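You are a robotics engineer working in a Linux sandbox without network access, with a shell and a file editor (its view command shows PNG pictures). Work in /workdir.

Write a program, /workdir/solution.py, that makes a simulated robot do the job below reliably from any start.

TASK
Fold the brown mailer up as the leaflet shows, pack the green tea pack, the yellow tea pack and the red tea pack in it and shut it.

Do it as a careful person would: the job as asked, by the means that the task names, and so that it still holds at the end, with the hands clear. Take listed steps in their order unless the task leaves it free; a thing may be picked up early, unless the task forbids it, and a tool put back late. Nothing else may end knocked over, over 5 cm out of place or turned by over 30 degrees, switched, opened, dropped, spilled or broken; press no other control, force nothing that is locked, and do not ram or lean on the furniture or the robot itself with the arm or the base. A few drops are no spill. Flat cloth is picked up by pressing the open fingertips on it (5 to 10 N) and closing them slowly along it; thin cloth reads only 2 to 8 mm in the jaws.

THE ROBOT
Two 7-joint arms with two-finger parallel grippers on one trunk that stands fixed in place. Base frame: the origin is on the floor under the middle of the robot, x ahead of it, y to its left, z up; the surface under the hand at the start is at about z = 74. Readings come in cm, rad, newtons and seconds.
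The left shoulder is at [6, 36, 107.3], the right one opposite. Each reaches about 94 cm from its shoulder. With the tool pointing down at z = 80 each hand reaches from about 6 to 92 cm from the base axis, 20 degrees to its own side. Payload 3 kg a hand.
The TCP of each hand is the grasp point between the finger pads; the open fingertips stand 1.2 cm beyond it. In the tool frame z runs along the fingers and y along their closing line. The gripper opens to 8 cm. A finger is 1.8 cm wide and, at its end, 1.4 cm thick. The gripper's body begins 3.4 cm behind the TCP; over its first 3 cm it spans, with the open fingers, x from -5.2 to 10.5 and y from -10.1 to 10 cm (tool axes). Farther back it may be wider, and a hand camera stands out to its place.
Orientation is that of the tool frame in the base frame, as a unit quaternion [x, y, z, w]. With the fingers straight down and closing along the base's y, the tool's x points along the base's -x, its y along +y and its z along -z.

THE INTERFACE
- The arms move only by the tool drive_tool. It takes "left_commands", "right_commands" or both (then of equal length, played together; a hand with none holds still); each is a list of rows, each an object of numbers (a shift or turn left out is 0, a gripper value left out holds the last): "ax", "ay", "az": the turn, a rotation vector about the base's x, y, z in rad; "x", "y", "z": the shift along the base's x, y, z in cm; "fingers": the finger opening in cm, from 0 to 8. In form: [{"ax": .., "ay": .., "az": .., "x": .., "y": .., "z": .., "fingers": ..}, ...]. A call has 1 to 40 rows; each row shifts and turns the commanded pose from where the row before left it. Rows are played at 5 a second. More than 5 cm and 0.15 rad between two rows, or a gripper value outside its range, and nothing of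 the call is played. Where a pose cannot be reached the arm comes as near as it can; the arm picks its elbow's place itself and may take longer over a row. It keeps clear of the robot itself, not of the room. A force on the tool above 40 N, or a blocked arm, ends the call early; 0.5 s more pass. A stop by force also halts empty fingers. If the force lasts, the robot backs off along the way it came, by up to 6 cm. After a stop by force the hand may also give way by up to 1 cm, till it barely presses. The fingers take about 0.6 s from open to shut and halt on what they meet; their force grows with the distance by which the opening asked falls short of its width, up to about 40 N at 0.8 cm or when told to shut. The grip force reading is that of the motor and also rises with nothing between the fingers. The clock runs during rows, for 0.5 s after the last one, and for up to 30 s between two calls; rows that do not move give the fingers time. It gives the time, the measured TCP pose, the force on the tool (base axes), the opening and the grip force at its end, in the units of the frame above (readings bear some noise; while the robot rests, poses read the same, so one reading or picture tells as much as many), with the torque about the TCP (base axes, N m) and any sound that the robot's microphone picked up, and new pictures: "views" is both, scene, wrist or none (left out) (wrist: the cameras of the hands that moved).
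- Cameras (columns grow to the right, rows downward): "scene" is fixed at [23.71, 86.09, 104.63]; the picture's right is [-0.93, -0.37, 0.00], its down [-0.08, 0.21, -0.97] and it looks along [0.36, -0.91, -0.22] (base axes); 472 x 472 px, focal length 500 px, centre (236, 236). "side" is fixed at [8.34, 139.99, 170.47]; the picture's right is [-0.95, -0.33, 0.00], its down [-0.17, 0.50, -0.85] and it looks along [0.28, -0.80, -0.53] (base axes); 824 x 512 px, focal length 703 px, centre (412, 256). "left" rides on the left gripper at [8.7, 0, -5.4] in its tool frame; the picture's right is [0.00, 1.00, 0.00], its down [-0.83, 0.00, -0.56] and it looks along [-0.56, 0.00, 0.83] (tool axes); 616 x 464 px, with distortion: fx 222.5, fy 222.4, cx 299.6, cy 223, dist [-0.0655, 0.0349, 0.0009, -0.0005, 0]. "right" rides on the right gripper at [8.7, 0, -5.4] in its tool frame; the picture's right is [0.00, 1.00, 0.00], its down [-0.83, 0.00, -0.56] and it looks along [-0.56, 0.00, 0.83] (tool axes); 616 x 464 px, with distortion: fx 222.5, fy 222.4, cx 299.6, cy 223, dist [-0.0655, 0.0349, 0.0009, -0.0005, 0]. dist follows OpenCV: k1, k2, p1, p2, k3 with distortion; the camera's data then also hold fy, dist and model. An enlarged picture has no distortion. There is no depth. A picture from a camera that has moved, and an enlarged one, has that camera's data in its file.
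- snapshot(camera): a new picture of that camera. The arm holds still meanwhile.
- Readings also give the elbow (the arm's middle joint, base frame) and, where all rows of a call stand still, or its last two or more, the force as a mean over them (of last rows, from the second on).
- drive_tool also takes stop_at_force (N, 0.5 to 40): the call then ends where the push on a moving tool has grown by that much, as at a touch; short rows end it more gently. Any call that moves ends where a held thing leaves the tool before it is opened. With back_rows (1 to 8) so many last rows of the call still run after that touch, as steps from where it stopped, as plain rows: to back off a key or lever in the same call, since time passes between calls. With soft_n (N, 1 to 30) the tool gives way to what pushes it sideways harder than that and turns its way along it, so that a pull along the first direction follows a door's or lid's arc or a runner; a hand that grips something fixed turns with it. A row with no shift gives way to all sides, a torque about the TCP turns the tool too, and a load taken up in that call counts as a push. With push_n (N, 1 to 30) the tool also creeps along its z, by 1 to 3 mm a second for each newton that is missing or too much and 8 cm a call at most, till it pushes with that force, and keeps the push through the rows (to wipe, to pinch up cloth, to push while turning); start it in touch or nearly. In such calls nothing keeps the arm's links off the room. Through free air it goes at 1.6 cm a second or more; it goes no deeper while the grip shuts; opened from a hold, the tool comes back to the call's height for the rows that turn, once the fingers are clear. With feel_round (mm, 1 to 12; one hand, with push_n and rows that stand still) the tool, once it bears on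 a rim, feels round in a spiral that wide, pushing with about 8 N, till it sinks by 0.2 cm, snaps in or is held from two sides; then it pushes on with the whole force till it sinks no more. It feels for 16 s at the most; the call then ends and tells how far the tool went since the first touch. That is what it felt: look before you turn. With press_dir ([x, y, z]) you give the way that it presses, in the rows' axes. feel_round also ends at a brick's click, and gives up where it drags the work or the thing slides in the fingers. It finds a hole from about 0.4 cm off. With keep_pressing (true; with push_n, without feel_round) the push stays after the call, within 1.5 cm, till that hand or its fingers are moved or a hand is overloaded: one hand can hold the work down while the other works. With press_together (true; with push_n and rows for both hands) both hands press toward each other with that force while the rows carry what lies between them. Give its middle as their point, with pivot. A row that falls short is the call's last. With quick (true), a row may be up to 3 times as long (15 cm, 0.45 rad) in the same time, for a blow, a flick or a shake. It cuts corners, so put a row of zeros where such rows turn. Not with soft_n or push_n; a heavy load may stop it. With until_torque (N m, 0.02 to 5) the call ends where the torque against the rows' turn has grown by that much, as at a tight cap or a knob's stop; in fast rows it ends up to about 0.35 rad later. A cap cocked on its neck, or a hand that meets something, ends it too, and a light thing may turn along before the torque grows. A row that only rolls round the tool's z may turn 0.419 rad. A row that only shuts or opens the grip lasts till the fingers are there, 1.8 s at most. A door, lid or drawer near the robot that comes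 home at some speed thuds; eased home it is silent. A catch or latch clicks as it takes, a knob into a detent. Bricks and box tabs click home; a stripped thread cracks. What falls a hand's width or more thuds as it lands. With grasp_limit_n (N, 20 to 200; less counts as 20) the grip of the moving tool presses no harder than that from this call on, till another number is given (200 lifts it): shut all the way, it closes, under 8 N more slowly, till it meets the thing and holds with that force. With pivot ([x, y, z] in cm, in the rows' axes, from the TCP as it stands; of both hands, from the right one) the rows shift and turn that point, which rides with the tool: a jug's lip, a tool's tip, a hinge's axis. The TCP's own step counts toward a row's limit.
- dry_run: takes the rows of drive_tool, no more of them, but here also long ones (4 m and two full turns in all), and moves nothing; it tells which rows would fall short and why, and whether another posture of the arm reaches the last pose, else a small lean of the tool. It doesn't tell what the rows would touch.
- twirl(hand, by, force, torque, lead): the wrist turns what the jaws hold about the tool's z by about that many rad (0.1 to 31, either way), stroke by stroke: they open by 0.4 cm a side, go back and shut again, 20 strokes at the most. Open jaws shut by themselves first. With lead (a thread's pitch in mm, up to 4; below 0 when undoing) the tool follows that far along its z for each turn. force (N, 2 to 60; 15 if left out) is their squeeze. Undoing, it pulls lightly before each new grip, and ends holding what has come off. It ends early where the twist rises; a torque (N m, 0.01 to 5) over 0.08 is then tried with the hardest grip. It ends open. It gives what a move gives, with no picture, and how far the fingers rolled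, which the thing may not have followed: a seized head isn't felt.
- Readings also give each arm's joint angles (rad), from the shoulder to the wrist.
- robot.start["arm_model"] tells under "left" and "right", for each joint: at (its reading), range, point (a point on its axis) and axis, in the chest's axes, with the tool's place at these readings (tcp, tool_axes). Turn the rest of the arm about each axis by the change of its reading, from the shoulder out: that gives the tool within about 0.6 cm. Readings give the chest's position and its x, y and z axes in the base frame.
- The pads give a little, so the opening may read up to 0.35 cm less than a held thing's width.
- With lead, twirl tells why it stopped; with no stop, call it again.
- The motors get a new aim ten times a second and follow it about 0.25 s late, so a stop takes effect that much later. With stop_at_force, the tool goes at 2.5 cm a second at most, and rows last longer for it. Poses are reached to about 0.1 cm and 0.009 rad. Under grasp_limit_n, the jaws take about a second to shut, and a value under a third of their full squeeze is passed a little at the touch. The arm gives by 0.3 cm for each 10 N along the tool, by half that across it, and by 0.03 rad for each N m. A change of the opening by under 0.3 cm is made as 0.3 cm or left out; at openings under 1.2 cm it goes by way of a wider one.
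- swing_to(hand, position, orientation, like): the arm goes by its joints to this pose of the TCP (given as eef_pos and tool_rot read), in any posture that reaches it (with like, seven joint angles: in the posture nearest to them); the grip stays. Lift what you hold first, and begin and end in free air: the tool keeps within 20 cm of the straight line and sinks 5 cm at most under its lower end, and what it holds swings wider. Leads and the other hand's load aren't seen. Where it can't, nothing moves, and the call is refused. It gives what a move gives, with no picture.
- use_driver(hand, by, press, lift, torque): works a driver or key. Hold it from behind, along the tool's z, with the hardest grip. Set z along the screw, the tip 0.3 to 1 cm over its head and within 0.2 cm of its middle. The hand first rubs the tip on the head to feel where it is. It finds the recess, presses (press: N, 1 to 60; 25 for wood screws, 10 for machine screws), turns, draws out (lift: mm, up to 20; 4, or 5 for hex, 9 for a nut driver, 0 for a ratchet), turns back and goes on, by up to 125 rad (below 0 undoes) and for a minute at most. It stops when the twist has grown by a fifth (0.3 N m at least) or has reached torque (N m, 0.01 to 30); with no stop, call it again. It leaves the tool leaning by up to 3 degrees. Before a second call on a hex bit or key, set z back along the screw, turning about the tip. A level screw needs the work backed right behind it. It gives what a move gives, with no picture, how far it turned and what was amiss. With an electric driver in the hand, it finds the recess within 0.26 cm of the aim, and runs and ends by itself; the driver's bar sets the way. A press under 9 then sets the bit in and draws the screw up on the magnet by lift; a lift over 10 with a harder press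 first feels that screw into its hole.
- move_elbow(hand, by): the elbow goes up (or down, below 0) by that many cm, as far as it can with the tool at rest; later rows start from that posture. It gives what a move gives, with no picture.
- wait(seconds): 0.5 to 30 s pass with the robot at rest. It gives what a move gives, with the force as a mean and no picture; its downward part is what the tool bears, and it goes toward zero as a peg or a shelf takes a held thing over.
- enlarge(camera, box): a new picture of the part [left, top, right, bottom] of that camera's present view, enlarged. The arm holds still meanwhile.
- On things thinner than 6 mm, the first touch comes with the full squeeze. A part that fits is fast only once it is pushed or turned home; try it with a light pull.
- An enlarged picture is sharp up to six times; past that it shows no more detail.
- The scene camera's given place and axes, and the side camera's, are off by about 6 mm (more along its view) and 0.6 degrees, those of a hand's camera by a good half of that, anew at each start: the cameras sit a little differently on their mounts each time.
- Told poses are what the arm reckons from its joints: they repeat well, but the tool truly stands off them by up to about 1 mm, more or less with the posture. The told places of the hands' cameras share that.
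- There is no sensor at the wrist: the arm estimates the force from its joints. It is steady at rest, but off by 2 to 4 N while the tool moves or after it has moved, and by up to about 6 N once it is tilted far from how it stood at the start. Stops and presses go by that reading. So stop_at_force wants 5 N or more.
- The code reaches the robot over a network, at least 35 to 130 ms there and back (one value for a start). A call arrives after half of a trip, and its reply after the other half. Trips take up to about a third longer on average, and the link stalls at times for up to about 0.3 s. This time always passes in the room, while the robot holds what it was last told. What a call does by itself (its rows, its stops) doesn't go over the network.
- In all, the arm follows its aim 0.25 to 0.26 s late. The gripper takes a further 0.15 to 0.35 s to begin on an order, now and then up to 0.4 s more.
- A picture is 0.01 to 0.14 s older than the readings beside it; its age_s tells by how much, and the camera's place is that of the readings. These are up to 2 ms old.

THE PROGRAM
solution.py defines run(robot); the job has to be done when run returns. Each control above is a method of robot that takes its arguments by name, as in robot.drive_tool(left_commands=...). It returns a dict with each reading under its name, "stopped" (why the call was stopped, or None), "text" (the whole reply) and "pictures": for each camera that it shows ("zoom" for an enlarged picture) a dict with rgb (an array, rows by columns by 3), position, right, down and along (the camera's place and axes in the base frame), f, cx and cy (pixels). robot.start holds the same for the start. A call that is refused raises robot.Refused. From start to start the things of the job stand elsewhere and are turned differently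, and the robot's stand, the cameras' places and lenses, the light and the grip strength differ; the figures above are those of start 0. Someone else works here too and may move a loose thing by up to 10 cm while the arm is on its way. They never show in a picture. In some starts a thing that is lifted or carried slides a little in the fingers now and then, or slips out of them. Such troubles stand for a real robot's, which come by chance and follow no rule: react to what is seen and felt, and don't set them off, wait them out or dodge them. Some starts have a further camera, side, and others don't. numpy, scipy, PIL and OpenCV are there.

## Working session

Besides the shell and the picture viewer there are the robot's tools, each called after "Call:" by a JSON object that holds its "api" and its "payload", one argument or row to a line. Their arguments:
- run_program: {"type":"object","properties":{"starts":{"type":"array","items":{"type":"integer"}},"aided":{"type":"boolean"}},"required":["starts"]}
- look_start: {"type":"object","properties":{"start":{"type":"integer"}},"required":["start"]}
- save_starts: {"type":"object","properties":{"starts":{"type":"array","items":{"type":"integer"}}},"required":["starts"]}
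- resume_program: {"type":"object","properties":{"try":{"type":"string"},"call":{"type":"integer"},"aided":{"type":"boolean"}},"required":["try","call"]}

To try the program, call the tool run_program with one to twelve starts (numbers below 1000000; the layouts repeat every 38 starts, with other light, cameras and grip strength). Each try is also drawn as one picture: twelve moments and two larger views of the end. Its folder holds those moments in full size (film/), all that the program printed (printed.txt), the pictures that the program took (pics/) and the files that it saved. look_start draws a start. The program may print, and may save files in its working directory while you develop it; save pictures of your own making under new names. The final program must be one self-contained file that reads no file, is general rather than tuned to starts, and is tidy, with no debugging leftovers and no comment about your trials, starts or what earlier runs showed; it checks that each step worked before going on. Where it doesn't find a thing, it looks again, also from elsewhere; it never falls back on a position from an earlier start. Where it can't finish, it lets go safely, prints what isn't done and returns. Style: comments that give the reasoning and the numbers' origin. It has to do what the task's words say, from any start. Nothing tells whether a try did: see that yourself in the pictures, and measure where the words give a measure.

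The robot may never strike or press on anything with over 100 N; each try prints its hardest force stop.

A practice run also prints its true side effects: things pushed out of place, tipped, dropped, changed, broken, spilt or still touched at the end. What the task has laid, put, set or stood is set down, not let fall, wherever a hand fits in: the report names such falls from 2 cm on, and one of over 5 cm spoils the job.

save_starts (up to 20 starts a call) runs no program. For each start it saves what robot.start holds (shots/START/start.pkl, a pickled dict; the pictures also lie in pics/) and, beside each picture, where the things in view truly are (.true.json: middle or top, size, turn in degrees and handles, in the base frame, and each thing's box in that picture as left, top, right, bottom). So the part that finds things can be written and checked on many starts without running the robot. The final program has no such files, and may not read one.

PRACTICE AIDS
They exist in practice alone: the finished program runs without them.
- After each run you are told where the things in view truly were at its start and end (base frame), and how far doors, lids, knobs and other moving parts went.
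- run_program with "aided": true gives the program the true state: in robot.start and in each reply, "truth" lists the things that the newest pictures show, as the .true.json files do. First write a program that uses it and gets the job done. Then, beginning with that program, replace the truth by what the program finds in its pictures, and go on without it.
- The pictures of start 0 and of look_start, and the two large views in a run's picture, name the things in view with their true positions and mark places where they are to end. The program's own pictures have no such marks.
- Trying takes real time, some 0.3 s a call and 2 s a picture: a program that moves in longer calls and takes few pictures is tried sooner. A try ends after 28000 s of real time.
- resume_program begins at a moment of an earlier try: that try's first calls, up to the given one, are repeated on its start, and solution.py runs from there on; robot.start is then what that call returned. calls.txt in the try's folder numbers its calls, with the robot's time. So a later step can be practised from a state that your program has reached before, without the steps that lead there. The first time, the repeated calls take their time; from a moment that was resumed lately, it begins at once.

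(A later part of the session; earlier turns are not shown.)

```bash
cd /workdir && cat mk && wc -l p*.py && cat p1.py p2.py
```

```text
#!/bin/bash
# mk            final program ; mk dev [e.py]   with instrumentation ; mk res RUN CALL [e.py]  resume build
cd /workdir; cat p1.py p2.py p3.py p4.py p5.py p6.py > solution.py
if [ "$1" = dev ]; then echo "STATE=None" >> solution.py; cat dev.py $2 >> solution.py; fi
if [ "$1" = res ]; then cat model.py >> solution.py; python - $2 $3 >> solution.py <<'P'
import sys,glob
L=[l for l in open(glob.glob('runs/%s*'%sys.argv[1])[0]+'/states.txt') if int(l.split()[0])<=int(sys.argv[2])]
print('STATE=%s; N0=%s'%(L[-1].split(' ',1)[1].strip(),sys.argv[2]))
P
cat dev.py $4 >> solution.py; fi
  188 p1.py
  183 p2.py
  196 p3.py
  168 p4.py
  307 p5.py
  392 p6.py
    6 pm.py
 1440 total
"""Fold the mailer from its flat blank, pack the three tea packs in it and shut it.

The hand cameras find everything by laying a jointed model of the mailer on the
outline of its colour. The work then goes: packs out of the way, blank slid to where
both arms reach it, ears, front and back wall, side walls with their tabs, packs,
wings, tuck and lid. A crease keeps about 58 % of the angle it was held at, so
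whatever has to stand by itself is overbent first.

Lengths are in cm, angles in degrees and forces in N.
"""
from collections import Counter
from contextlib import suppress
from functools import partial
from itertools import product

import cv2
import numpy as np
from scipy.ndimage import map_coordinates
from scipy.optimize import brentq, least_squares
from scipy.spatial.transform import Rotation as Rot

HANDS = ('left', 'right')
TABLE = 74.0
EX, EY, EZ = np.eye(3)

# The gripper. Where the robot's description has no figure, it is read off the pictures.
TIP = np.array([0, 0, 1.2])     # middle of the fingertips in the tool frame
FINGER = 1.35                   # thickness of a fingertip
PALM = 4.6                      # from the fingertips to the gripper's body
NEAREST, REACH = 35, 77         # level distances from the shoulder that suit the fingers straight down

# The mailer, measured on top views of the blank. Its frame has the origin under the
# middle of the floor, X along the long side and Y toward the lid.
HALF = 0.15                     # half the card's thickness
SIDE_X, WALL_Y = 9.83, 5.91     # creases round the floor
EAR_X, EAR_LENGTH = 9.48, 5.47  # the ears' creases, and from there to their ends
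SIDE_LENGTH = 12.07             # outer wall, top strip and inner wall lying flat
WING_X = 8.72                   # the wings' creases
LID_LENGTH, TUCK_LENGTH = 11.44, 5.16
LID_HINGE = np.array([0, WALL_Y, 5.94])             # with the back wall upright
BLANK_MIDDLE, BLANK_RADIUS = (0, 4.9, 0), 24.4      # the circle round the flat blank

PACKS = ('green', 'yellow', 'red')
PACK_SIZE = (4.0, 7.6, 3.0)


class Trouble(Exception):
    """A step did not work out; the text says how."""


# ---------------------------------------------------------------- geometry

def vec(*v):
    return np.array(v, float)


def unit(v):
    return np.asarray(v, float) / np.linalg.norm(v)


def sind(a):
    return np.sin(np.radians(a))


def cosd(a):
    return np.cos(np.radians(a))


def wrap(a):
    return (a + 180) % 360 - 180


def turn(axis, angle):
    return Rot.from_rotvec(unit(axis) * np.radians(angle))


def steps(a, b, size):
    return np.linspace(a, b, 1 + max(1, int(np.ceil(abs(b - a) / size))))


def path(*stops, size=3):
    """Tuples on the straight legs between these, without the first."""
    stops = np.array(stops, float)
    return [a + (b - a) * t for a, b in zip(stops, stops[1:])
            for t in steps(0, 1, size / max(1e-3, abs(b - a).max()))[1:]]


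def to_segment(p, a, b):
    """Distance, seen from above, of a point from the segment a-b."""
    p, d = np.subtract(p[:2], a[:2]), np.subtract(b[:2], a[:2])
    return np.linalg.norm(p - d * np.clip(p @ d / max(d @ d, 1e-9), 0, 1))


def tool(camera, lean=0, toward=None):
    """Fingers down with the hand's camera on this side; then the wrist leans that way, or toward."""
    x = unit(camera)
    upright = Rot.from_matrix(np.c_[x, np.cross(x, EZ), -EZ])
    return turn(np.cross(EZ, camera if toward is None else toward), lean) * upright


def hand_at(side):
    """The hand that works on the mailer's right (+1) or left (-1) side."""
    return 'right' if side > 0 else 'left'


def other(hand):
    return 'right' if hand == 'left' else 'left'


class Frame:
    def __init__(self, origin, rotation):
        self.p, self.R = np.asarray(origin, float), rotation

    @staticmethod
    def flat(x, y, yaw):
        return Frame((x, y, TABLE), turn(EZ, yaw))

    @property
    def yaw(self):
        x = self.R.apply(EX)
        return np.degrees(np.arctan2(x[1], x[0]))

    def __call__(self, points):
        return self.p + self.R.apply(points)

    def local(self, points):
        return self.R.inv().apply(points - self.p)

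    def about(self, point, axis, angle):
        R = self.R * turn(axis, angle)
        return Frame(self(point) - R.apply(point), R)

    def at(self, point, R, tool_point=TIP, opening=None):
        """The waypoint that brings a point of the tool to a point of this frame."""
        R = self.R * R
        return self(point) - R.apply(tool_point), R, opening


ORIGIN = Frame((0, 0, 0), Rot.identity())


def wall_frame(F, sy, angle):
    """The front (-1) or back (+1) wall raised from flat."""
    return F.about((0, sy * WALL_Y, HALF), sy * EX, angle)


def mailer(angles):
    """The mailer's panels, each a frame and the corners of a convex slab in it.

    A crease that is not in angles lies flat.
    """
    panels = []

    def add(F, outline, sx=1, sy=1):
        panels.append((F, vec(*[(sx * x, sy * y, z) for x, y in outline for z in (0, 2 * HALF)])))

    def both(half):
        return half + [(-x, y) for x, y in half]

    def fold(F, crease, side, x):
        return F.about((side * x, 0, HALF), -side * EY, angles.get(crease, 0))

    walls = {sy: wall_frame(ORIGIN, sy, angles.get(('wall', sy), 0)) for sy in (-1, 1)}
    lid = walls[1].about((0, 11.7, HALF), EX, angles.get('lid', 0))
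    tuck = lid.about((0, 23.14, HALF), EX, angles.get('tuck', 0))
    add(ORIGIN, both([(SIDE_X, -WALL_Y), (SIDE_X, WALL_Y)]))
    add(lid, both([(WING_X, 11.7), (WING_X, 23.14)]))
    add(tuck, both([(8.2, 23.14), (8.15, 26.5), (7.75, 27.45), (7.1, 28.05), (6, 28.3)]))
    for s in (-1, 1):
        add(walls[s], both([(EAR_X, WALL_Y), (EAR_X, 11.7)]), 1, s)
        for sy in (-1, 1):
            add(fold(walls[sy], ('ear', s, sy), s, EAR_X),
                [(EAR_X, 6.15), (14.95, 6.15), (14.95, 9.9), (12.5, 11.3), (EAR_X, 11.45)], s, sy)
        add(fold(lid, ('wing', s), s, WING_X),
            [(WING_X, 12), (10.2, 12.6), (11.2, 13.4), (12.4, 15), (13.5, 16.8), (13.5, 20.8), (WING_X, 22.5)], s)
        F = ORIGIN
        for name, x0, y0, x1, y1 in (('outer', SIDE_X, 6, 15.63, 6), ('top', 15.63, 5.55, 16.31, 5.55),
                                     ('inner', 16.31, 5.55, 21.95, 5.3)):
            F = fold(F, (name, s), s, x0)
            add(F, [(x0, -y0), (x0, y0), (x1, -y1), (x1, y1)], s)
    return panels


def block(size):
    """A pack as a model of one slab; its sizes take the place of the angles."""
    return [(ORIGIN, vec(*product((-0.5, 0.5), (-0.5, 0.5), (0, 1))) * [size[k] for k in 'xyz'])]


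# ---------------------------------------------------------------- moving

def home(hand):
    """Where a hand waits and turns its wrist: clear of the other, its camera on the whole table."""
    side = 1 if hand == 'left' else -1
    return vec(49, 31 * side, TABLE + 33), tool(vec(-cosd(30), side * sind(30), 0), -12), 8


# Joint angles of either arm at home, worked out from the arm's model: the elbow straight up,
# 19 cm outward and 19 cm inward.
ELBOW_UP = (0.06, -0.23, 0.08, 2.29, -0.06, 1.27, -0.36)
ELBOW_OUT = (-1.6, 0.74, 1.97, 2.24, -0.66, 1.52, 0.17)
ELBOW_IN = (-1.21, -0.7, 1.17, 2.26, 0.51, 1.41, -0.86)


def raised(waypoint, by):
    return (waypoint[0] + by * EZ, *waypoint[1:])


def nearest(way, p):
    return int(np.argmin([np.linalg.norm(waypoint[0] - p) for waypoint in way]))


class Arms:
    """Both arms, driven by waypoints (place, rotation, opening); None keeps what is there."""

    def __init__(self, robot):
        self.robot, self.reading = robot, robot.start
        chest, axes = vec(*robot.start['chest position']), vec(*robot.start['chest axes'])
        model = robot.start['arm_model']
        self.shoulder = {h: chest + vec(*model[h]['point'][0]) @ axes for h in HANDS}
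        self.wrist_range = {h: np.degrees(model[h]['range'][6]) for h in HANDS}
        self.aim = {h: self.pose(h) for h in HANDS}
        self.clicks = 0

    def call(self, name, **arguments):
        try:
            reply = getattr(self.robot, name)(**arguments)
        except self.robot.Refused as refusal:
            raise Trouble(f'{name} was refused: {refusal}')
        if 'left_eef_pos' in reply:
            self.reading = reply
            self.clicks += sum(line.count('click') for line in reply['text'].split('\n') if line.startswith('heard'))
        return reply

    def pose(self, hand):
        return vec(*self.reading[hand + '_eef_pos']), Rot.from_quat(self.reading[hand + '_tool_rot'])

    def opening(self, hand):
        return self.reading[hand + '_opening']

    def reach(self, hand, p):
        return np.linalg.norm(np.subtract(p[:2], self.shoulder[hand][:2]))

    def wait(self, seconds):
        self.call('wait', seconds=seconds)

    def rows(self, ways, step, swing):
        """The rows that take the hands through their waypoints in step, and where they end."""
        rows, now = {h: [] for h in ways}, {h: self.aim[h] for h in ways}
        for i in range(max(map(len, ways.values()))):
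            legs = {}
            for h, way in ways.items():
                p, R, opening = (*way[min(i, len(way) - 1)], None)[:3]
                p, R = now[h][0] if p is None else p, now[h][1] if R is None else R
                legs[h] = (p - now[h][0], (R * now[h][1].inv()).as_rotvec(), opening)
                now[h] = (p, R)
            n = max(1, *(int(np.ceil(max(np.linalg.norm(d) / step, np.linalg.norm(r) / swing) - 1e-6))
                         for d, r, _ in legs.values()))
            for h, (d, r, opening) in legs.items():
                row = dict(zip(('x', 'y', 'z', 'ax', 'ay', 'az'), map(float, np.r_[d, r] / n)))
                if opening is not None:
                    row['fingers'] = float(opening)
                rows[h] += [row] * n
        return rows, now

    def go(self, ways, step=3.0, swing=0.13, rest=1, feel=False, **options):
        """Drive {hand: waypoint or list of them} at step cm and swing rad a row.

        A stop is trouble, unless the move is meant to feel for something: then it gives False.
        """
        ways = {h: w if isinstance(w, list) else [w] for h, w in ways.items()}
        rows, end = self.rows(ways, step, swing)
        rows = {h + '_commands': r + [{'x': 0.0}] * rest for h, r in rows.items()}
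        for i in range(0, len(next(iter(rows.values()))), 40):
            reply = self.call('drive_tool', **{k: r[i:i + 40] for k, r in rows.items()}, **options)
            why = reply['stopped'] or ('out of reach' in reply['text'] and 'a pose was out of reach')
            if why:
                # After a stop the robot counts on from the measured poses of both hands.
                self.aim = {h: self.pose(h) for h in HANDS}
                if 'left the tool' in why and all(self.opening(h) > 2.5 for h in ways):
                    # Card that has touched both open jaws counts as held; losing it does no harm.
                    return self.go({h: w[nearest(w, self.aim[h][0]):] for h, w in ways.items()},
                                   step, swing, rest, feel, **options)
                if feel and reply['stopped']:
                    return False
                raise Trouble(why)
        self.aim.update(end)
        for h in ways:      # a wrist at its stop falls short without a word
            if (self.pose(h)[1] * end[h][1].inv()).magnitude() > 0.12:
                raise Trouble(f'the {h} wrist cannot turn as it should')
        return True

    def resync(self, hand):
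        """In free air, count on from where the hand is: under a heavy load the robot lets its aim creep."""
        if np.linalg.norm(self.pose(hand)[0] - self.aim[hand][0]) > 0.25:
            self.aim[hand] = self.pose(hand)[0], self.aim[hand][1]

    def grip(self, hand, opening):
        # Only ever with the arm still: jaws that close on yielding card in a move read as a lost load.
        rows = [{'fingers': float(opening)}] * 5
        if self.call('drive_tool', **{hand + '_commands': rows})['stopped']:
            self.aim = {h: self.pose(h) for h in HANDS}
            raise Trouble(self.reading['stopped'])

    def holds_card(self, hand):
        return 0.12 < self.opening(hand) < 0.9      # empty jaws read 0, one ply of card 0.26

    def pinch(self, hand, what):
        self.grip(hand, 0)
        if not self.holds_card(hand):
            raise Trouble(f'the {hand} hand has not got the {what}')

    def lift(self, hands, height):
        ways = {h: (vec(*self.aim[h][0][:2], TABLE + height), None)
                for h in hands if self.aim[h][0][2] < TABLE + height - 0.1}
        if ways:
            self.go(ways)

    def winding(self, hand, p, R):
        """How the tool gets from its aim to this pose with the last joint staying in its range.

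        Gives the tilt, the twist about the fingers and that joint's angle in the end. The joint
        has to make up for the shoulder's turn too, and counts the other way in the left arm.
        """
        p0, R0 = self.aim[hand]
        z0, z1 = R0.apply(EZ), R.apply(EZ)
        axis = np.cross(z0, z1)
        tilt = Rot.from_rotvec(axis / max(np.linalg.norm(axis), 1e-9) * np.arctan2(np.linalg.norm(axis), z0 @ z1))
        twist = np.degrees(((tilt * R0).inv() * R).as_rotvec()[2])
        sense = 1 if hand == 'left' else -1
        joint = np.degrees(self.reading[hand + '_joint angles'][6]) \
            - sense * (twist + self.bearing(hand, p) - self.bearing(hand, p0))
        turns = np.round((joint - self.wrist_range[hand].mean()) / 360)
        return tilt, twist + sense * 360 * turns, joint - 360 * turns

    def bearing(self, hand, p):
        d = p - self.shoulder[hand]
        return np.degrees(np.arctan2(d[1], d[0]))

    def wrist_room(self, hand, way):
        """How far the last joint stays from its stops along these waypoints."""
        joint = np.unwrap([self.winding(hand, *w[:2])[2] for w in way], period=360)
        low, high = self.wrist_range[hand]
        return min(joint.min() - low, high - joint.max())

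    def flight(self, hand, waypoint):
        """Waypoints of a straight move through free air, the wrist turning the way it can."""
        p, R, opening = waypoint
        p0, R0 = self.aim[hand]
        tilt, twist, _ = self.winding(hand, p, R)
        return [(p0 + (p - p0) * t, Rot.from_rotvec(tilt.as_rotvec() * t) * R0 * turn(EZ, twist * t), opening)
                for t in steps(0, 1, 1 / 6)[1:]]

    def reachable(self, ways):
        """The robot's own verdict on going from home through these waypoints, both hands at once."""
        rows, _ = self.rows({h: self.flight(h, (home(h)[0], way[0][1], None)) + [raised(way[0], 8)] + way
                             for h, way in ways.items()}, 100, 3)
        return 'fall short' not in self.call('dry_run', **{h + '_commands': r for h, r in rows.items()})['text']

    def fly(self, ways):
        self.go({h: self.flight(h, w) for h, w in ways.items()}, step=4.8, swing=0.148, rest=2)
        for h in ways:
            self.resync(h)

    def settle(self, hand, posture=ELBOW_UP):
        """At home, put the arm into a known posture; the elbow wanders as the rows add up."""
        if abs(np.subtract(self.reading[hand + '_joint angles'], posture)).max() > 0.12:
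            p, R, _ = home(hand)
            self.call('swing_to', hand=hand, position=p.tolist(), orientation=R.as_quat().tolist(), like=list(posture))
            self.aim[hand] = p, R
```

```bash
cd /workdir && cat p3.py
```

```text
# ---------------------------------------------------------------- seeing

class Camera:
    """What is learnt about a hand camera: the bare table's tone, and how it sits off its told place."""

    def __init__(self):
        self.table_tone = None
        self.mount = np.zeros(6)


class View:
    """One picture of a hand camera, freed of its distortion."""

    def __init__(self, picture, camera, hand_frame, opening):
        self.camera = camera
        self.p = vec(*picture['position'])
        self.axes = np.c_[picture['right'], picture['down'], picture['along']]
        self.f = vec(picture['f'], picture['fy'])
        self.c = vec(picture['cx'], picture['cy']) - 0.5    # counted from the first pixel's middle
        lens = vec((self.f[0], 0, self.c[0]), (0, self.f[1], self.c[1]), (0, 0, 1)), vec(*picture['dist'])
        rgb = cv2.GaussianBlur(cv2.undistort(picture['rgb'], *lens).astype('f4'), (0, 0), 0.8)
        # Ratios of the channels tell the colour whatever the light; the 4 tames the grain in the dark.
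        r, g, b = np.moveaxis(np.log(rgb + 4), 2, 0)
        self.tone = np.dstack([r - b, r - g, g])
        self.masks = {}
        # The picture's lower part shows the gripper itself, here as boxes a little too large.
        own = [vec(*product((-6, 2.4), (-11, 11), (-3.5, -8)))]
        own += [vec(*[(x * wide, s * (opening / 2 + y), z) for x in (-1, 1)
                      for wide, back, z in ((1.2, 1.8, 1.5), (1.6, 3.3, -3.4)) for y in (-0.3, back)])
                for s in (-1, 1)]
        self.free = cv2.erode(cv2.undistort(np.ones(r.shape, 'u1'), *lens), np.ones((5, 5)), borderValue=0)
        self.free[self.render(hand_frame, [(ORIGIN, corners) for corners in own]) > 0] = 0

    def inside(self, points, mount=None):
        """Points of the base frame in the camera's own."""
        mount = self.camera.mount if mount is None else mount
        return ((points - self.p) @ self.axes - mount[:3]) @ Rot.from_rotvec(mount[3:]).as_matrix()

    def project(self, points, mount=None):
        q = self.inside(points, mount)
        return q[..., :2] / np.maximum(q[..., 2:], 0.5) * self.f + self.c

    def sample(self, image, pixels, unseen=0.0):
        """The image at these pixels; unseen where they are off the picture or on the gripper."""
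        u, v = np.moveaxis(np.rint(pixels).astype(int), -1, 0)
        seen = (u >= 0) & (u < image.shape[1]) & (v >= 0) & (v < image.shape[0])
        u, v = u * seen, v * seen
        return np.where(seen & (self.free[v, u] > 0), image[v, u], unseen)

    def learn_table_tone(self):
        """Most of the middle of the table is bare, and nothing on it is both as bright and as grey."""
        pixels = self.project(ground(np.arange(52, 76), np.arange(-50, 51))).reshape(-1, 2)
        tone = np.stack([self.sample(self.tone[..., i], pixels, np.nan) for i in range(3)], 1)
        tone = tone[tone[:, 2] > np.nanpercentile(tone[:, 2], 80) - 0.3]
        self.camera.table_tone = np.median(tone[tone[:, 0] < np.percentile(tone[:, 0], 25) + 0.1], 0)

    def mask(self, colour):
        """1 where the picture has this colour, with soft edges.

        Against the table, log(red/blue) and log(red/green) are 0.30 and 0.14 on the card (up to
        twice that inside the box), 1.2 and 0.16 on yellow, 0.8 and 0.8 on red, -0.25 and -0.55
        on green. The limits lie about half way, so that edges stay where they are.
        """
        if colour not in self.masks:
            a, b, light = np.moveaxis(self.tone - self.camera.table_tone, 2, 0)
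            found = {'table': (a > -0.1) & (a < 0.16) & (abs(b) < 0.08) & (abs(light + 0.1) < 0.45),
                     'brown': (a > 0.16) & (a < 0.8) & (b > 0.05) & (b > 0.25 * a) & (b < 0.4),
                     'yellow': (a > 0.6) & (b < 0.25 * a),
                     'red': (b > 0.38) & (b > 0.65 * a),
                     'green': (b < -0.25) & (b < 1.2 * a)}[colour]
            found = cv2.medianBlur(found.astype('u1'), 3) * self.free
            if colour in PACKS:     # one convex patch, with the print on it filled in
                joined = cv2.morphologyEx(found, cv2.MORPH_CLOSE, np.ones((5, 5)))
                patches = cv2.findContours(joined, cv2.RETR_EXTERNAL, cv2.CHAIN_APPROX_SIMPLE)[0]
                found = np.zeros_like(found)
                for patch in sorted(patches, key=cv2.contourArea)[-1:]:
                    if cv2.contourArea(patch) > 30:
                        cv2.fillConvexPoly(found, cv2.convexHull(patch), 1)
            self.masks[colour] = cv2.GaussianBlur(found.astype('f4'), (0, 0), 0.8)
        return self.masks[colour]

    def hull(self, F, panel):
        """A slab's corners that bound its picture, in order, and their pixels; cut off 1 cm from the lens."""
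        G, corners = panel
        depth = self.inside(F(G(corners)))[:, 2] - 1
        i, j = np.nonzero((depth > 0)[:, None] & (depth <= 0))
        cut = corners[i] + (corners[j] - corners[i]) * (depth[i] / (depth[i] - depth[j]))[:, None]
        corners = np.r_[corners[depth > 0], cut]
        if not len(corners):
            return corners, corners[:, :2]
        pixels = self.project(F(G(corners)))
        order = cv2.convexHull(pixels.astype('f4'), returnPoints=False)[:, 0]
        return corners[order], pixels[order]

    def render(self, F, panels):
        image = np.zeros(self.tone.shape[:2], 'u1')
        for panel in panels:
            pixels = self.hull(F, panel)[1]
            if len(pixels):
                cv2.fillConvexPoly(image, np.rint(pixels * 16).astype('i4'), 1, shift=4)
        return image

    def edges(self, F, panels, colour, reach):
        """Points on the model's outline, and where within reach of each the colour really ends.

        Gives for those that found an edge: their panel, their place in it, the edge's pixel and
        the outward normal in cm a pixel; then the number of points that were in sight.
        """
        index, points, normals = [], [], []
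        for k, panel in enumerate(panels):
            corners, pixels = self.hull(F, panel)
            for a, b, d in zip(corners, np.roll(corners, -1, 0), np.roll(pixels, -1, 0) - pixels):
                if np.linalg.norm(d) > 3:
                    for t in steps(0, 1, 0.4 / np.linalg.norm(b - a))[1:-1]:
                        index.append(k)
                        points.append(a + (b - a) * t)
                        normals.append(unit((d[1], -d[0])))
        index, points, normals = np.array(index, int), np.reshape(points, (-1, 3)), np.reshape(normals, (-1, 2))
        placed = place(F, panels, index, points)
        pixels, scale = self.project(placed), self.f[0] / self.inside(placed)[:, 2:]
        # Not on the outline are edges with more of the model beyond them, and the slits between panels.
        model = self.render(F, panels)
        keep = np.all([self.sample(model, pixels + normals * np.maximum(d * scale, 2), 1) == 0
                       for d in (0.2, 0.5, 0.8)] + [self.sample(self.free, pixels - 4 * normals) > 0], 0)
        index, points, pixels, normals, scale = (x[keep] for x in (index, points, pixels, normals, scale))
        offsets = np.linspace(-reach, reach, 41)
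        line = pixels[:, None] + offsets[:, None] * (normals * scale)[:, None]
        level = map_coordinates(self.mask(colour), [line[..., 1], line[..., 0]], order=1, mode='nearest') - 0.5
        ends = (level[:, :-1] > 0) & (level[:, 1:] <= 0)
        rows, k = np.arange(len(index)), np.where(ends, abs(offsets[:-1]), np.inf).argmin(1)
        share = level[rows, k] / np.maximum(level[rows, k] - level[rows, k + 1], 1e-6)
        edge = line[rows, k] + share[:, None] * (line[rows, k + 1] - line[rows, k])
        return (*(x[ends[rows, k]] for x in (index, points, edge, normals / scale)), len(index))


def ground(xs, ys, height=0):
    """A grid of points on the table."""
    return np.stack(np.broadcast_arrays(vec(*xs)[:, None], vec(*ys), TABLE + height), -1)


def place(F, panels, index, points):
    """Points given in the frames of their panels, in the base frame."""
    R, p = vec(*[G.R.as_matrix() for G, _ in panels]), vec(*[G.p for G, _ in panels])
    return (np.einsum('nij,nj->ni', R[index], points) + p[index]) @ F.R.as_matrix().T + F.p


def candidates(views, panels, colour, xs, ys, yaws):
    """Poses on a grid at which most of the model falls on its colour: the best of some turns, best first."""
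    points = np.vstack([G(share * V + (1 - share) * V.mean(0))[::2] for G, V in panels for share in (0.85, 0.4)])
    grid = ground(xs, ys).reshape(-1, 1, 3)

    def cover(yaw):
        seen = [v.sample(v.mask(colour), v.project(grid + turn(EZ, yaw).apply(points)), np.nan) for v in views]
        return np.nan_to_num(np.fmax.reduce(seen), nan=0.7).mean(1)

    score = vec(*map(cover, yaws))
    best = score.max(1)
    peaks = [i for i in np.argsort(-best) if best[i] >= max(best[i - 1], best[(i + 1) % len(best)])]
    return [Frame.flat(*grid[score[i].argmax(), 0, :2], yaws[i]) for i in peaks[:5]]


def fit(views, model, angles, colour, F, loose=(), cameras=()):
    """Slide and turn a model on the table till its outline lies on the colour's edges.

    The loose angles and the mounts of the cameras are fitted along. Gives the frame, the
    angles and the share of the outline that was found within 0.25 cm.
    """
    first = np.r_[F.p[:2], F.yaw, [angles.get(k, 0) for k in loose], [m for c in cameras for m in c.mount]]
    # What keeps values in place that the pictures say little about: an edge point is good to
    # 0.1 cm, a mount to 0.3 cm and 0.006 rad by the robot's description.
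    spread = np.r_[3, 3, 10, [10] * len(loose), ([0.3] * 3 + [0.006] * 3) * len(cameras)]
    expected = np.r_[first[:3 + len(loose)], np.zeros(6 * len(cameras))]
    rigid = model(angles)

    def unpack(x):
        bent = {**angles, **dict(zip(loose, x[3:]))}
        mounts = dict(zip(cameras, x[3 + len(loose):].reshape(-1, 6)))
        return Frame.flat(*x[:3]), bent, model(bent) if loose else rigid, mounts

    def misses(x, edges):
        G, _, panels, mounts = unpack(x)
        return np.concatenate([((v.project(place(G, panels, index, points), mounts.get(v.camera)) - edge) * normals).sum(1)
                               for v, (index, points, edge, normals, _) in zip(views, edges)])

    x = first
    for reach in (2.0, 1.2, 0.6, 0.5):
        F, _, panels, _ = unpack(x)
        edges = [v.edges(F, panels, colour, reach) for v in views]
        x = least_squares(lambda x: np.r_[misses(x, edges), 0.1 * (x - expected) / spread], x,
                          loss='cauchy', f_scale=reach / 4, x_scale=spread, max_nfev=12).x
        F, angles_now, _, mounts = unpack(x)
        for camera, mount in mounts.items():
            camera.mount = mount
    return F, angles_now, (abs(misses(x, edges)) < 0.25).sum() / max(20, sum(e[-1] for e in edges))
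```

```bash
cd /workdir && cat p4.py p5.py
```

```text
class Job(Arms):
    """The arms together with what their cameras have found out."""

    def __init__(self, robot):
        super().__init__(robot)
        self.cameras = {h: Camera() for h in HANDS}
        self.F = None           # the mailer's frame
        self.angles = {}        # its creases
        self.packs = {}         # colour: (frame, sizes)
        self.table = None       # near edge, leaflet's foot, right edge, left edge
        self.packed = []        # the colours that are in the mailer
        self.load = None        # the hand that carries a pack, and the way it has come
        self.views = []         # the newest pictures of the whole mailer
        self.tried = Counter()  # how often each way of taking hold has been chosen

    def view(self, hand):
        picture = self.call('snapshot', camera=hand)['pictures'][hand]
        view = View(picture, self.cameras[hand], Frame(*self.pose(hand)), self.opening(hand))
        if view.camera.table_tone is None:
            view.learn_table_tone()
        return view

    def ceiling(self):
        """The TCP's height at which the fingers pass over the mailer as it stands."""
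        return 4 + max(6, *(G(V)[:, 2].max() for G, V in mailer(self.angles)))

    def park(self, hands=HANDS):
        hands = [h for h in hands if np.linalg.norm(self.aim[h][0] - home(h)[0]) > 0.5
                 or (self.aim[h][1] * home(h)[1].inv()).magnitude() > 0.05]
        if hands:
            self.lift(hands, self.ceiling())
            # Hands that are near each other part before they turn, and one that stood aside comes last.
            inner = [h for h in hands if abs(self.aim[h][0][1]) < abs(home(h)[0][1])] or hands
            self.go({h: (self.aim[h][0] + 0.6 * (home(h)[0] - self.aim[h][0]), None) for h in inner}, step=4.8)
            self.fly({h: home(h) for h in hands})
            for h in hands:
                self.settle(h)

    def hover(self, ways):
        """Bring the hands over these waypoints; wrists that have far to turn do so at home."""
        tops = {h: raised(w, max(0, TABLE + self.ceiling() - w[0][2])) for h, w in ways.items()}
        turning = [h for h in ways if abs(self.winding(h, *tops[h][:2])[1]) > 25]
        self.lift(ways, self.ceiling())
        if turning:
            self.park(turning)
            self.fly({h: (home(h)[0], *tops[h][1:]) for h in turning})
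        self.fly(tops)

    def approach(self, ways):
        """Go to waypoints by the mailer, making sure on the way that nobody has moved it."""
        self.hover(ways)
        self.confirm(ways)
        self.go(ways)
        self.confirm(ways)

    def confirm(self, hands):
        """Nine tenths of the outline show where they should; after a shift by 3 cm under half of it does."""
        edges = [self.view(h).edges(self.F, mailer(self.angles), 'brown', 0.7) for h in hands]
        self.share = sum(len(e[0]) for e in edges) / max(1, sum(e[-1] for e in edges))
        if self.share < 0.7:
            raise Trouble('the mailer is not where it was')

    def locate(self, views, loose=(), cameras=()):
        """Find the mailer where it was, or else anywhere on the middle of the table."""
        tries = [fit(views, mailer, self.angles, 'brown', self.F, loose)] if self.F else []
        if not tries or tries[0][2] < 0.6:
            starts = candidates(views, mailer(self.angles), 'brown',
                                np.arange(34, 82, 2), np.arange(-30, 31, 2), np.arange(0, 360, 5))
            tries += [fit(views, mailer, self.angles, 'brown', F, loose) for F in starts]
        F, angles, self.share = max(tries, key=lambda t: t[2])
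        if cameras:
            F, angles, self.share = fit(views, mailer, angles, 'brown', F, loose, cameras)
        if self.share < 0.45:
            raise Trouble('the mailer is not to be seen as it should be')
        self.F, self.angles = F, angles

    def measure(self, crease, choices):
        """Take for a crease the angle that explains the newest pictures best."""
        def wrong(angle):
            panels = mailer({**self.angles, crease: angle})
            return sum((abs(v.render(self.F, panels) - v.mask('brown')) * v.free).sum() for v in self.views)

        self.angles[crease] = min(choices, key=wrong)
        return self.angles[crease]

    def search(self, find, views):
        """Call find with these pictures from home, and as long as it fails, with new ones from further out."""
        for forward, outward in ((14, 0), (0, 16), (14, 16)):
            with suppress(Trouble):
                return find(views)
            self.fly({h: (p + (forward, outward * np.sign(p[1]), 0), R, 8) for h in HANDS for p, R, _ in [home(h)]})
            views = [self.view(h) for h in HANDS]
            self.fly({h: home(h) for h in HANDS})
        return find(views)

    def look(self, sprung=(), cameras=()):
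        """Take the hands home and find the mailer from there, with the creases that have sprung back."""
        self.park()
        self.views = [self.view(h) for h in HANDS]
        for crease in sprung:
            self.measure(crease, range(0, 95, 5))
        self.search(lambda views: self.locate(views, sprung, cameras), self.views)

    def face(self):
        """New pictures of the standing mailer, whose lid the fingers hide from home."""
        self.park()
        outward = {'left': vec(-sind(25), cosd(25), 0), 'right': vec(-sind(25), -cosd(25), 0)}
        self.fly({h: (vec(54, 0, TABLE + 33) + 27 * d, tool(d, 25), 8) for h, d in outward.items()})
        self.views = [self.view(h) for h in HANDS]
        self.fly({h: home(h) for h in HANDS})

    def survey(self):
        """Find the mailer and the table, and how the cameras really sit.

        Their told places would put the blank off by half a centimetre. That error turns with the
        hand, so pictures of the blank from three sides give it away.
        """
        self.F, cameras = None, list(self.cameras.values())
        self.look(cameras=cameras)
        views, middle = list(self.views), self.F(BLANK_MIDDLE)
        middle = vec(np.clip(middle[0], 48, 60), np.clip(middle[1], -8, 8), TABLE)
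        for bearing, height in ((100, 24), (55, 30)):
            outward = {'left': vec(cosd(bearing), sind(bearing), 0), 'right': vec(cosd(bearing), -sind(bearing), 0)}
            self.fly({h: (middle + 19 * d + height * EZ, tool(d), 8) for h, d in outward.items()})
            views += [self.view(h) for h in HANDS]
        self.locate(views, cameras=cameras)
        if self.share < 0.75:
            raise Trouble('the pictures of the blank do not agree')
        self.find_table()

    def find_table(self):
        xs, ys = np.arange(22, 112), np.arange(-80, 81)
        grid = ground(xs, ys)
        bare, brown = (np.max([v.sample(v.mask(c), v.project(grid)) for v in self.views], 0) > 0.5
                       for c in ('table', 'brown'))
        near = np.argmax(bare[:, abs(ys) < 50].mean(1) > 0.3)
        across = bare[near + 3:near + 45].mean(0) > 0.3
        right, left = (s * min(abs(ys[(s * ys > 45) & ~across]), default=80) for s in (-1, 1))
        # The leaflet's paper looks like the table, but its lowest drawings are brown. They are seen
        # about 3 cm behind its foot.
        blank = np.max([v.sample(cv2.dilate(v.render(self.F, mailer(self.angles)), np.ones((7, 7))), v.project(grid))
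                        for v in self.views], 0) > 0
        drawings = cv2.erode((brown & ~blank).astype('u1'), np.ones((3, 3)))[:, abs(ys) < 35].any(1)
        far = min(xs[drawings & (xs > xs[near] + 30)] - 4, default=None)
        if far is None:
            raise Trouble('the leaflet is not to be seen')
        self.table = (xs[near], far, right, left)

    def find_pack(self, colour, views, lying=None):
        """Fit a pack on the table, on whichever face it lies."""
        view = max(views, key=lambda v: v.mask(colour).sum())
        rows, columns = np.nonzero(view.mask(colour) > 0.5)
        if not len(rows):
            raise Trouble(f'the {colour} pack is not to be seen')
        ray = view.axes @ np.r_[(vec(columns.mean(), rows.mean()) - view.c) / view.f, 1]
        x, y, _ = view.p + ray * (TABLE + 1.5 - view.p[2]) / ray[2]
        wide, long, high = PACK_SIZE
        tries = []
        for sizes in [lying] if lying else [dict(zip('xyz', s)) for s in (PACK_SIZE, (high, long, wide), (wide, high, long))]:
            for yaw in (0, 45, 90, 135):
                tries.append(fit([view], block, sizes, colour, Frame.flat(x, y, yaw)))
        F, sizes, self.share = max(tries, key=lambda t: t[2] + 0.1 * (t[1]['z'] == high))
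        if self.share < 0.6:
            raise Trouble(f'the {colour} pack is not to be seen clearly')
        self.packs[colour] = F, sizes
        return F


# ---------------------------------------------------------------- packs

def pack_grip(job, hand, F, sizes):
    """Jaws across a pack's narrow side, the fingertips 1.45 cm down it."""
    p = F((0, 0, sizes['z'] - 1.45 + TIP[2]))
    R = max((F.R * tool(s * EY) for s in (-1, 1)),
            key=lambda R: min(40, job.wrist_room(hand, [(p, R)])) - abs(job.winding(hand, p, R)[1]) / 10)
    # Outside the upright reach the wrist leans toward it.
    lean = np.interp(job.reach(hand, p), (NEAREST - 8, NEAREST, REACH - 1, REACH + 10), (-16, 0, 0, 28))
    return p, turn(np.cross(p - job.shoulder[hand], EZ), lean) * R, sizes['x'] + 1.5


def take_pack(job, colour):
    """Pick a pack up from the table; gives the hand and where that took hold."""
    F, sizes = job.packs[colour]
    hand = min(HANDS, key=lambda h: job.reach(h, F.p))
    for _ in range(4):
        # Look from close above, and again if the pack was not quite where the hand was going.
        above = raised(pack_grip(job, hand, F, sizes), 6)
        job.fly({hand: raised(above, 6)})
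        job.go({hand: above})
        before, F = F, job.find_pack(colour, [job.view(hand)], sizes)
        if np.linalg.norm(F.p - before.p) < 1 and abs(wrap(2 * (F.yaw - before.yaw))) < 20:
            break
    grip = pack_grip(job, hand, F, sizes)
    job.go({hand: raised(grip, 2.5)})
    job.go({hand: grip}, step=1, stop_at_force=15)
    job.grip(hand, 0)
    if abs(job.opening(hand) - sizes['x']) > 0.5:
        job.grip(hand, 8)
        raise Trouble(f'the {hand} hand has not got the {colour} pack')
    job.load = (hand, [grip[:2]])
    return hand, grip[:2]


def carry(job, way, step=3.0):
    """Move the pack in hand, keeping its trail for a way back."""
    hand, trail = job.load
    trail += [w[:2] for w in way]
    job.go({hand: way}, step=step)
    if job.opening(hand) < 2:
        raise Trouble('the pack has slipped out of the fingers')


def lower(job, hand, waypoint):
    """Let the pack down till it stands; it may have slid in the fingers. Gives how high up that was."""
    job.go({hand: raised(waypoint, 1.5)}, step=1)
    job.go({hand: raised(waypoint, -0.3)}, step=0.15, feel=True, stop_at_force=7)
    return job.pose(hand)[0][2] - waypoint[0][2]


def release(job, hand):
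    job.grip(hand, job.opening(hand) + 0.5)
    job.load = None
    job.go({hand: raised(job.aim[hand], 2.7)}, step=1)


def in_the_way(job, p):
    """Whether a pack there would be met by the blank as it slides and turns, or by the fingers later."""
    G = work_frame(job)
    X, Y, _ = G.local(p)
    swept = min(to_segment(p, a, b) for a, b in ((job.F(BLANK_MIDDLE), turning_place(job)),
                                                 (turning_place(job), G(BLANK_MIDDLE))))
    return swept < BLANK_RADIUS + 6 or (abs(X) < 36.5 and -8 < Y < 7) or (abs(X) < 18 and Y < 0) \
        or not NEAREST < min(job.reach(h, p) for h in HANDS) < REACH - 1


def set_aside(job, colour):
    """Put a pack on the nearest free place that is out of the way and within easy reach."""
    near, _, right, left = job.table
    here = job.packs[colour][0].p
    others = [F.p for c, (F, _) in job.packs.items() if c != colour]
    places = sorted(ground(np.arange(near + 8, 80), np.arange(right + 7, left - 6)).reshape(-1, 3),
                    key=lambda p: np.linalg.norm(p - here))
    there = next((p for p in places if p[1] * here[1] > 0 and all(np.linalg.norm(p - o) > 10.5 for o in others)
                  and not any(in_the_way(job, p + 1.5 * d) for d in (EX, -EX, EY, -EY))), None)
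    if there is None:
        raise Trouble(f'there is no room to put the {colour} pack aside')
    hand, grip = take_pack(job, colour)
    down = (grip[0] + there - here, grip[1])
    # As low as it can go, so that a pack that slips does not tumble.
    height = 4.5 if any(to_segment(o, here, there) < 10 for o in others) else 1.5
    carry(job, [raised(grip, height), raised(down, height)])
    lower(job, hand, down)
    release(job, hand)


def in_box(F, X, z, Y=0):
    return F.at((X, Y, z), tool(-EY))


def put_in(job, colour):
    """Pack from the left to the right.

    The fingers and the side wall leave room for packs only up to 4.2 cm from the middle, so the
    first two are shifted left to make way for the third.
    """
    order = len(job.packed)
    hand, grip = take_pack(job, colour)
    F, side = job.F, 1 if hand == 'right' else -1
    tips = grip[0][2] - TABLE - TIP[2] + 2 * HALF      # the fingertips' height with the pack on the floor
    carry(job, [raised(grip, 4.5)])
    # Low over the table and in front of the lid's wing, then up beside the wall and over it.
    carry(job, job.flight(hand, in_box(F, 27 * side, tips + 4.2, 2.5)))
    job.confirm([other(hand)])
    X = (-4.1, 1.8, 4.25)[order]
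    carry(job, [in_box(F, 17 * side, tips + 4.2), in_box(F, 15 * side, tips + 7.4), in_box(F, X, tips + 7.4)])
    high = lower(job, hand, in_box(F, X, tips))
    if high > 1.3:
        raise Trouble(f'something in the mailer is in the way of the {colour} pack')
    if order == 1:
        job.go({hand: [in_box(F, X, tips + high + 0.3), in_box(F, 0, tips + high + 0.3)]}, step=0.4)
        job.go({hand: in_box(F, 0, tips + high)}, step=0.2)
    release(job, hand)
    if order == 1:
        job.grip(hand, 0)
        job.go({hand: [in_box(F, 3.9, 4.5), in_box(F, 3.9, 1.9)]}, step=1.5)
        job.go({hand: in_box(F, 1.95, 1.9)}, step=0.25)
        job.go({hand: in_box(F, 2.5, 1.9)})


def is_packed(job, colour):
    """Whether the pack's colour is seen inside the mailer's walls."""
    room = [(ORIGIN, vec(*product((-9, 9), (-5.8, 5.8), (0.3, 4.5))))]
    seen = [(v.mask(colour) * v.render(job.F, room)).sum() for v in job.views]
    return sum(seen) > max(30, 0.8 * sum(v.mask(colour).sum() for v in job.views))


# ---------------------------------------------------------------- the flat blank

# The left front ear stays flat till later, so that the left hand can hold the very end of the front wall.
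EARS = ((1, -1), (1, 1), (-1, 1))


def work_frame(job):
    """Where both arms reach all of the mailer: its front toward the robot, turned 15 degrees so that
    the wrists pass each other, the box well on the table and the flat lid short of the leaflet."""
    near, far, _, _ = job.table
    return Frame.flat(min(max(51, near + 6.5), far - 30), 0, -105)


def turning_place(job):
    """Where the blank's middle is while it turns: little of it over the table's edge, none at the leaflet."""
    near, far, _, _ = job.table
    return vec(min(max(55, near + 14), far - BLANK_RADIUS - 1), -1, TABLE)


class Flap:
    """Waypoints for the back of a finger at the free edge of a flap that lies flat."""

    def __init__(self, F, crease, side, length, camera=-1, opening=0):
        self.F, self.crease, self.out = F, vec(*crease, 0), side * EX
        self.length, self.camera, self.opening = length, camera * EY, opening

    def at(self, r, z, lean=-2):
        """The fingertip's outer edge r from the crease and z over the table, the wrist leaning outward."""
        edge = (self.opening / 2 + FINGER) * np.sign(tool(self.camera).apply(EY) @ -self.out)
        return self.F.at(self.crease + r * self.out + z * EZ, tool(self.camera, lean, self.out),
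                         TIP + edge * EY, self.opening)

    def under(self, angle, r, lean, crease=(0, HALF)):
        """That edge against the underside of the flap as it stands at this angle."""
        return self.at(crease[0] + r * cosd(angle) + HALF * sind(angle),
                       crease[1] + r * sind(angle) - HALF * cosd(angle), lean)

    def ready(self):
        return self.at(self.length + 0.7, 1)

    def raise_edge(self, job, hand, first, height):
        """No finger gets under flat card, but one that presses on its cut edge takes it up by friction.

        At first only the fingertip's corner bears on that 3 mm edge, and it soon slips. So a stroke to
        the height first and gently back leaves the edge standing up, where the flat of the finger meets it.
        """
        def stroke(heights, lead, squeeze):
            way = [self.at(np.sqrt(self.length ** 2 - (z + lead) ** 2) - squeeze - 0.06 * z, z) for z in heights]
            job.go({hand: way[0]}, step=0.12)
            job.go({hand: way})

        clear = self.length + 0.7
        job.go({hand: self.at(clear, -0.1)}, step=0.12, rest=2)
        self.crease[2] += job.pose(hand)[0][2] - self.at(0, 0)[0][2] - 0.03    # the table as this arm feels it
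        job.go({hand: [self.at(clear, 0.1), self.at(clear - 0.1, 0)]})
        # 0.25 cm inside the edge's arc presses with some 5 N; from there on the blank gives way.
        stroke([*steps(0, first, 0.4), *steps(first, 1.4, 0.4)], 0, 0.25)
        job.go({hand: [self.at(clear, 1.4), self.at(clear, 0.12)]}, step=0.4)
        stroke(steps(0.12, height, 0.4), 0.5, 0.45)


def room_for(job, hand, way):
    """The least margin, in cm or the like, to the arm's reach, its wrist's stops and the leaflet."""
    far = job.table[1]
    # The leaflet leans back, so only the fingers count in full.
    outermost = max(max(w[0][0] + 6, w[0][0] + 11 * w[1].apply(EX)[0] - 2, w[0][0] + 10 * abs(w[1].apply(EY)[0]))
                    for w in way)
    return min(min(REACH + 2 - job.reach(hand, w[0]) for w in way), job.wrist_room(hand, way) / 4 - 1,
               min(job.reach(hand, w[0]) - 30 for w in way), far + 2 - outermost)


def plan_ear(job, ears):
    """The ear to fold, with the hand for it and the other's hold on the blank, that leaves most room."""
    plans = []
    for (sx, sy), hand, camera, X, hold_camera in product(ears, HANDS, (-1, 1), (11.6, 16), (-1, 1)):
        flap = Flap(job.F, (sx * EAR_X, sy * 8.3), sx, EAR_LENGTH, camera)
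        way = [flap.ready(), flap.under(158, 4.3, 10)]
        hold = job.F.at((-sx * X, 0, 0.02), tool(hold_camera * EY), TIP, 8)
        # Seen from above, each hand has to keep about 14 cm off the line of the other arm.
        apart = min(min(to_segment(w[0], job.shoulder[other(hand)], hold[0]),
                        to_segment(hold[0], job.shoulder[hand], w[0])) for w in way)
        crossed = (hold[0] - way[1][0])[1] * (1 if hand == 'left' else -1) > 6
        room = min(room_for(job, hand, way), room_for(job, other(hand), [hold]), apart - 14, 4) - 10 * crossed
        key = (sx, sy, hand, camera)    # what has not worked once makes way for the next best
        plans.append((room - 0.1 * (camera + hold_camera) - 0.02 * X - 1.5 * job.tried[key], key, flap, way, hold))
    for _, key, flap, way, hold in sorted(plans, key=lambda plan: -plan[0])[:16]:
        if job.reachable({key[2]: way, other(key[2]): [hold]}):
            job.tried[key] += 1
            return key[:2], key[2], flap, hold
    raise Trouble('no hand can get at an ear')


def fold_ear(job, ears):
    """Bend one of these ears over to 158 degrees, from which it springs back to stand upright."""
    ear, hand, flap, hold = plan_ear(job, ears)
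    holder = other(hand)
    job.approach({holder: raised(hold, 0.9), hand: flap.ready()})
    job.go({holder: hold}, step=0.1, rest=2)    # 0.3 cm into the card: some 10 N
    flap.raise_edge(job, hand, 1.9, 3.2)
    job.go({hand: [flap.under(a, np.interp(a, (45, 90), (4.8, 4.3)), np.interp(a, (45, 70), (2, 10)))
                   for a in steps(45, 158, 6)]})
    job.wait(4)
    job.go({hand: [flap.under(a, 4.3, 10) for a in steps(158, 78, 10)] + [flap.at(2.5, 8, 10)]})
    job.angles['ear', *ear] = 90


def ear_grip(F, ear, lean=0, wall=0, back=0, opening=None, camera=-1):
    """Jaws on a standing ear whose wall is at this angle; the wrist leans toward the wall's free edge."""
    sx, sy = ear
    return wall_frame(F, sy, wall).at((sx * EAR_X, sy * (WALL_Y + 2.6), HALF + 4.1),
                                      tool(camera * EY, lean, sy * EY), (0, 0, 0.3 + back), opening)


def take_ear(job, hand, F, ear, lean=0, wall=0, camera=-1):
    job.go({hand: ear_grip(F, ear, lean, wall, camera=camera)}, step=1.5)
    job.pinch(hand, 'ear')


def leave_ear(job, hand, F, ear, lean=0, wall=0, camera=-1):
    job.grip(hand, 4)
    job.go({hand: ear_grip(F, ear, lean, wall, back=4, camera=camera)}, step=1.5)


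def slide_blank(job, ears):
    """Pull the blank by a standing ear to the turning place, turn it and bring it to the work place.

    If no wrist can go all the way, it goes as far as one can.
    """
    F, G = job.F, work_frame(job)
    rest = wrap(G.yaw - F.yaw)
    plans = []
    for by in [rest] + [rest - np.sign(rest) * 360] * int(abs(rest) > 120):
        stops = [(*F(BLANK_MIDDLE)[:2], F.yaw / 3), (*G(BLANK_MIDDLE)[:2], (F.yaw + by) / 3)]
        if abs(by) > 20:
            stops[1:1] = [(*turning_place(job)[:2], stop[2]) for stop in stops]
        frames = [F] + [Frame(vec(x, y, TABLE) - turn(EZ, 3 * a).apply(BLANK_MIDDLE), turn(EZ, 3 * a))
                        for x, y, a in path(*stops, size=1.5)]
        for ear, hand, camera in product(ears, HANDS, (-1, 1)):
            way = [ear_grip(frame, ear, camera=camera) for frame in frames]
            n = next(n for n in range(len(way), -1, -2) if n < 2 or room_for(job, hand, way[:n]) > 0)
            if n > 1:
                left = abs(wrap(frames[n - 1].yaw - G.yaw)) + 3 * np.linalg.norm(frames[n - 1].p - G.p)
                plans.append((min(room_for(job, hand, way[:n]), 6) - left - abs(by) / 100 - 8 * job.tried[ear, hand],
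                              ear, hand, camera, way[:n], frames[n - 1]))
    if not plans:
        raise Trouble('no hand can slide the blank')
    _, ear, hand, camera, way, end = max(plans, key=lambda plan: plan[0])
    job.tried[ear, hand] += 1
    idle = home(other(hand))[0]
    job.go({other(hand): (idle + 22 * np.sign(idle[1]) * EY, None)}, step=4.8)     # the way may cross the middle
    job.approach({hand: ear_grip(F, ear, back=3.5, opening=5, camera=camera)})
    take_ear(job, hand, F, ear, camera=camera)
    job.go({hand: way}, rest=2)
    job.F = end
    job.tried.clear()
    leave_ear(job, hand, end, ear, camera=camera)


def lay_out(job):
    """The next step toward the blank lying at the work place with these ears standing; False if none is left."""
    standing = [ear for ear in EARS if job.measure(('ear', *ear), range(0, 125, 5)) > 65]
    job.angles.update({('ear', *ear): 90 for ear in standing})
    job.locate(job.views)
    for colour in PACKS:
        job.search(partial(job.find_pack, colour), job.views)
    G = work_frame(job)
    placed = np.linalg.norm(job.F.p - G.p) < 2 and abs(wrap(job.F.yaw - G.yaw)) < 3
    blocking = [c for c in PACKS if in_the_way(job, job.packs[c][0].p)]
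    if blocking:
        set_aside(job, max(blocking, key=lambda c: abs(job.packs[c][0].p[1])))
    elif standing and not placed:
        slide_blank(job, standing)
    elif len(standing) < len(EARS):
        fold_ear(job, [ear for ear in EARS if ear not in standing])
    else:
        return False
    return True
```

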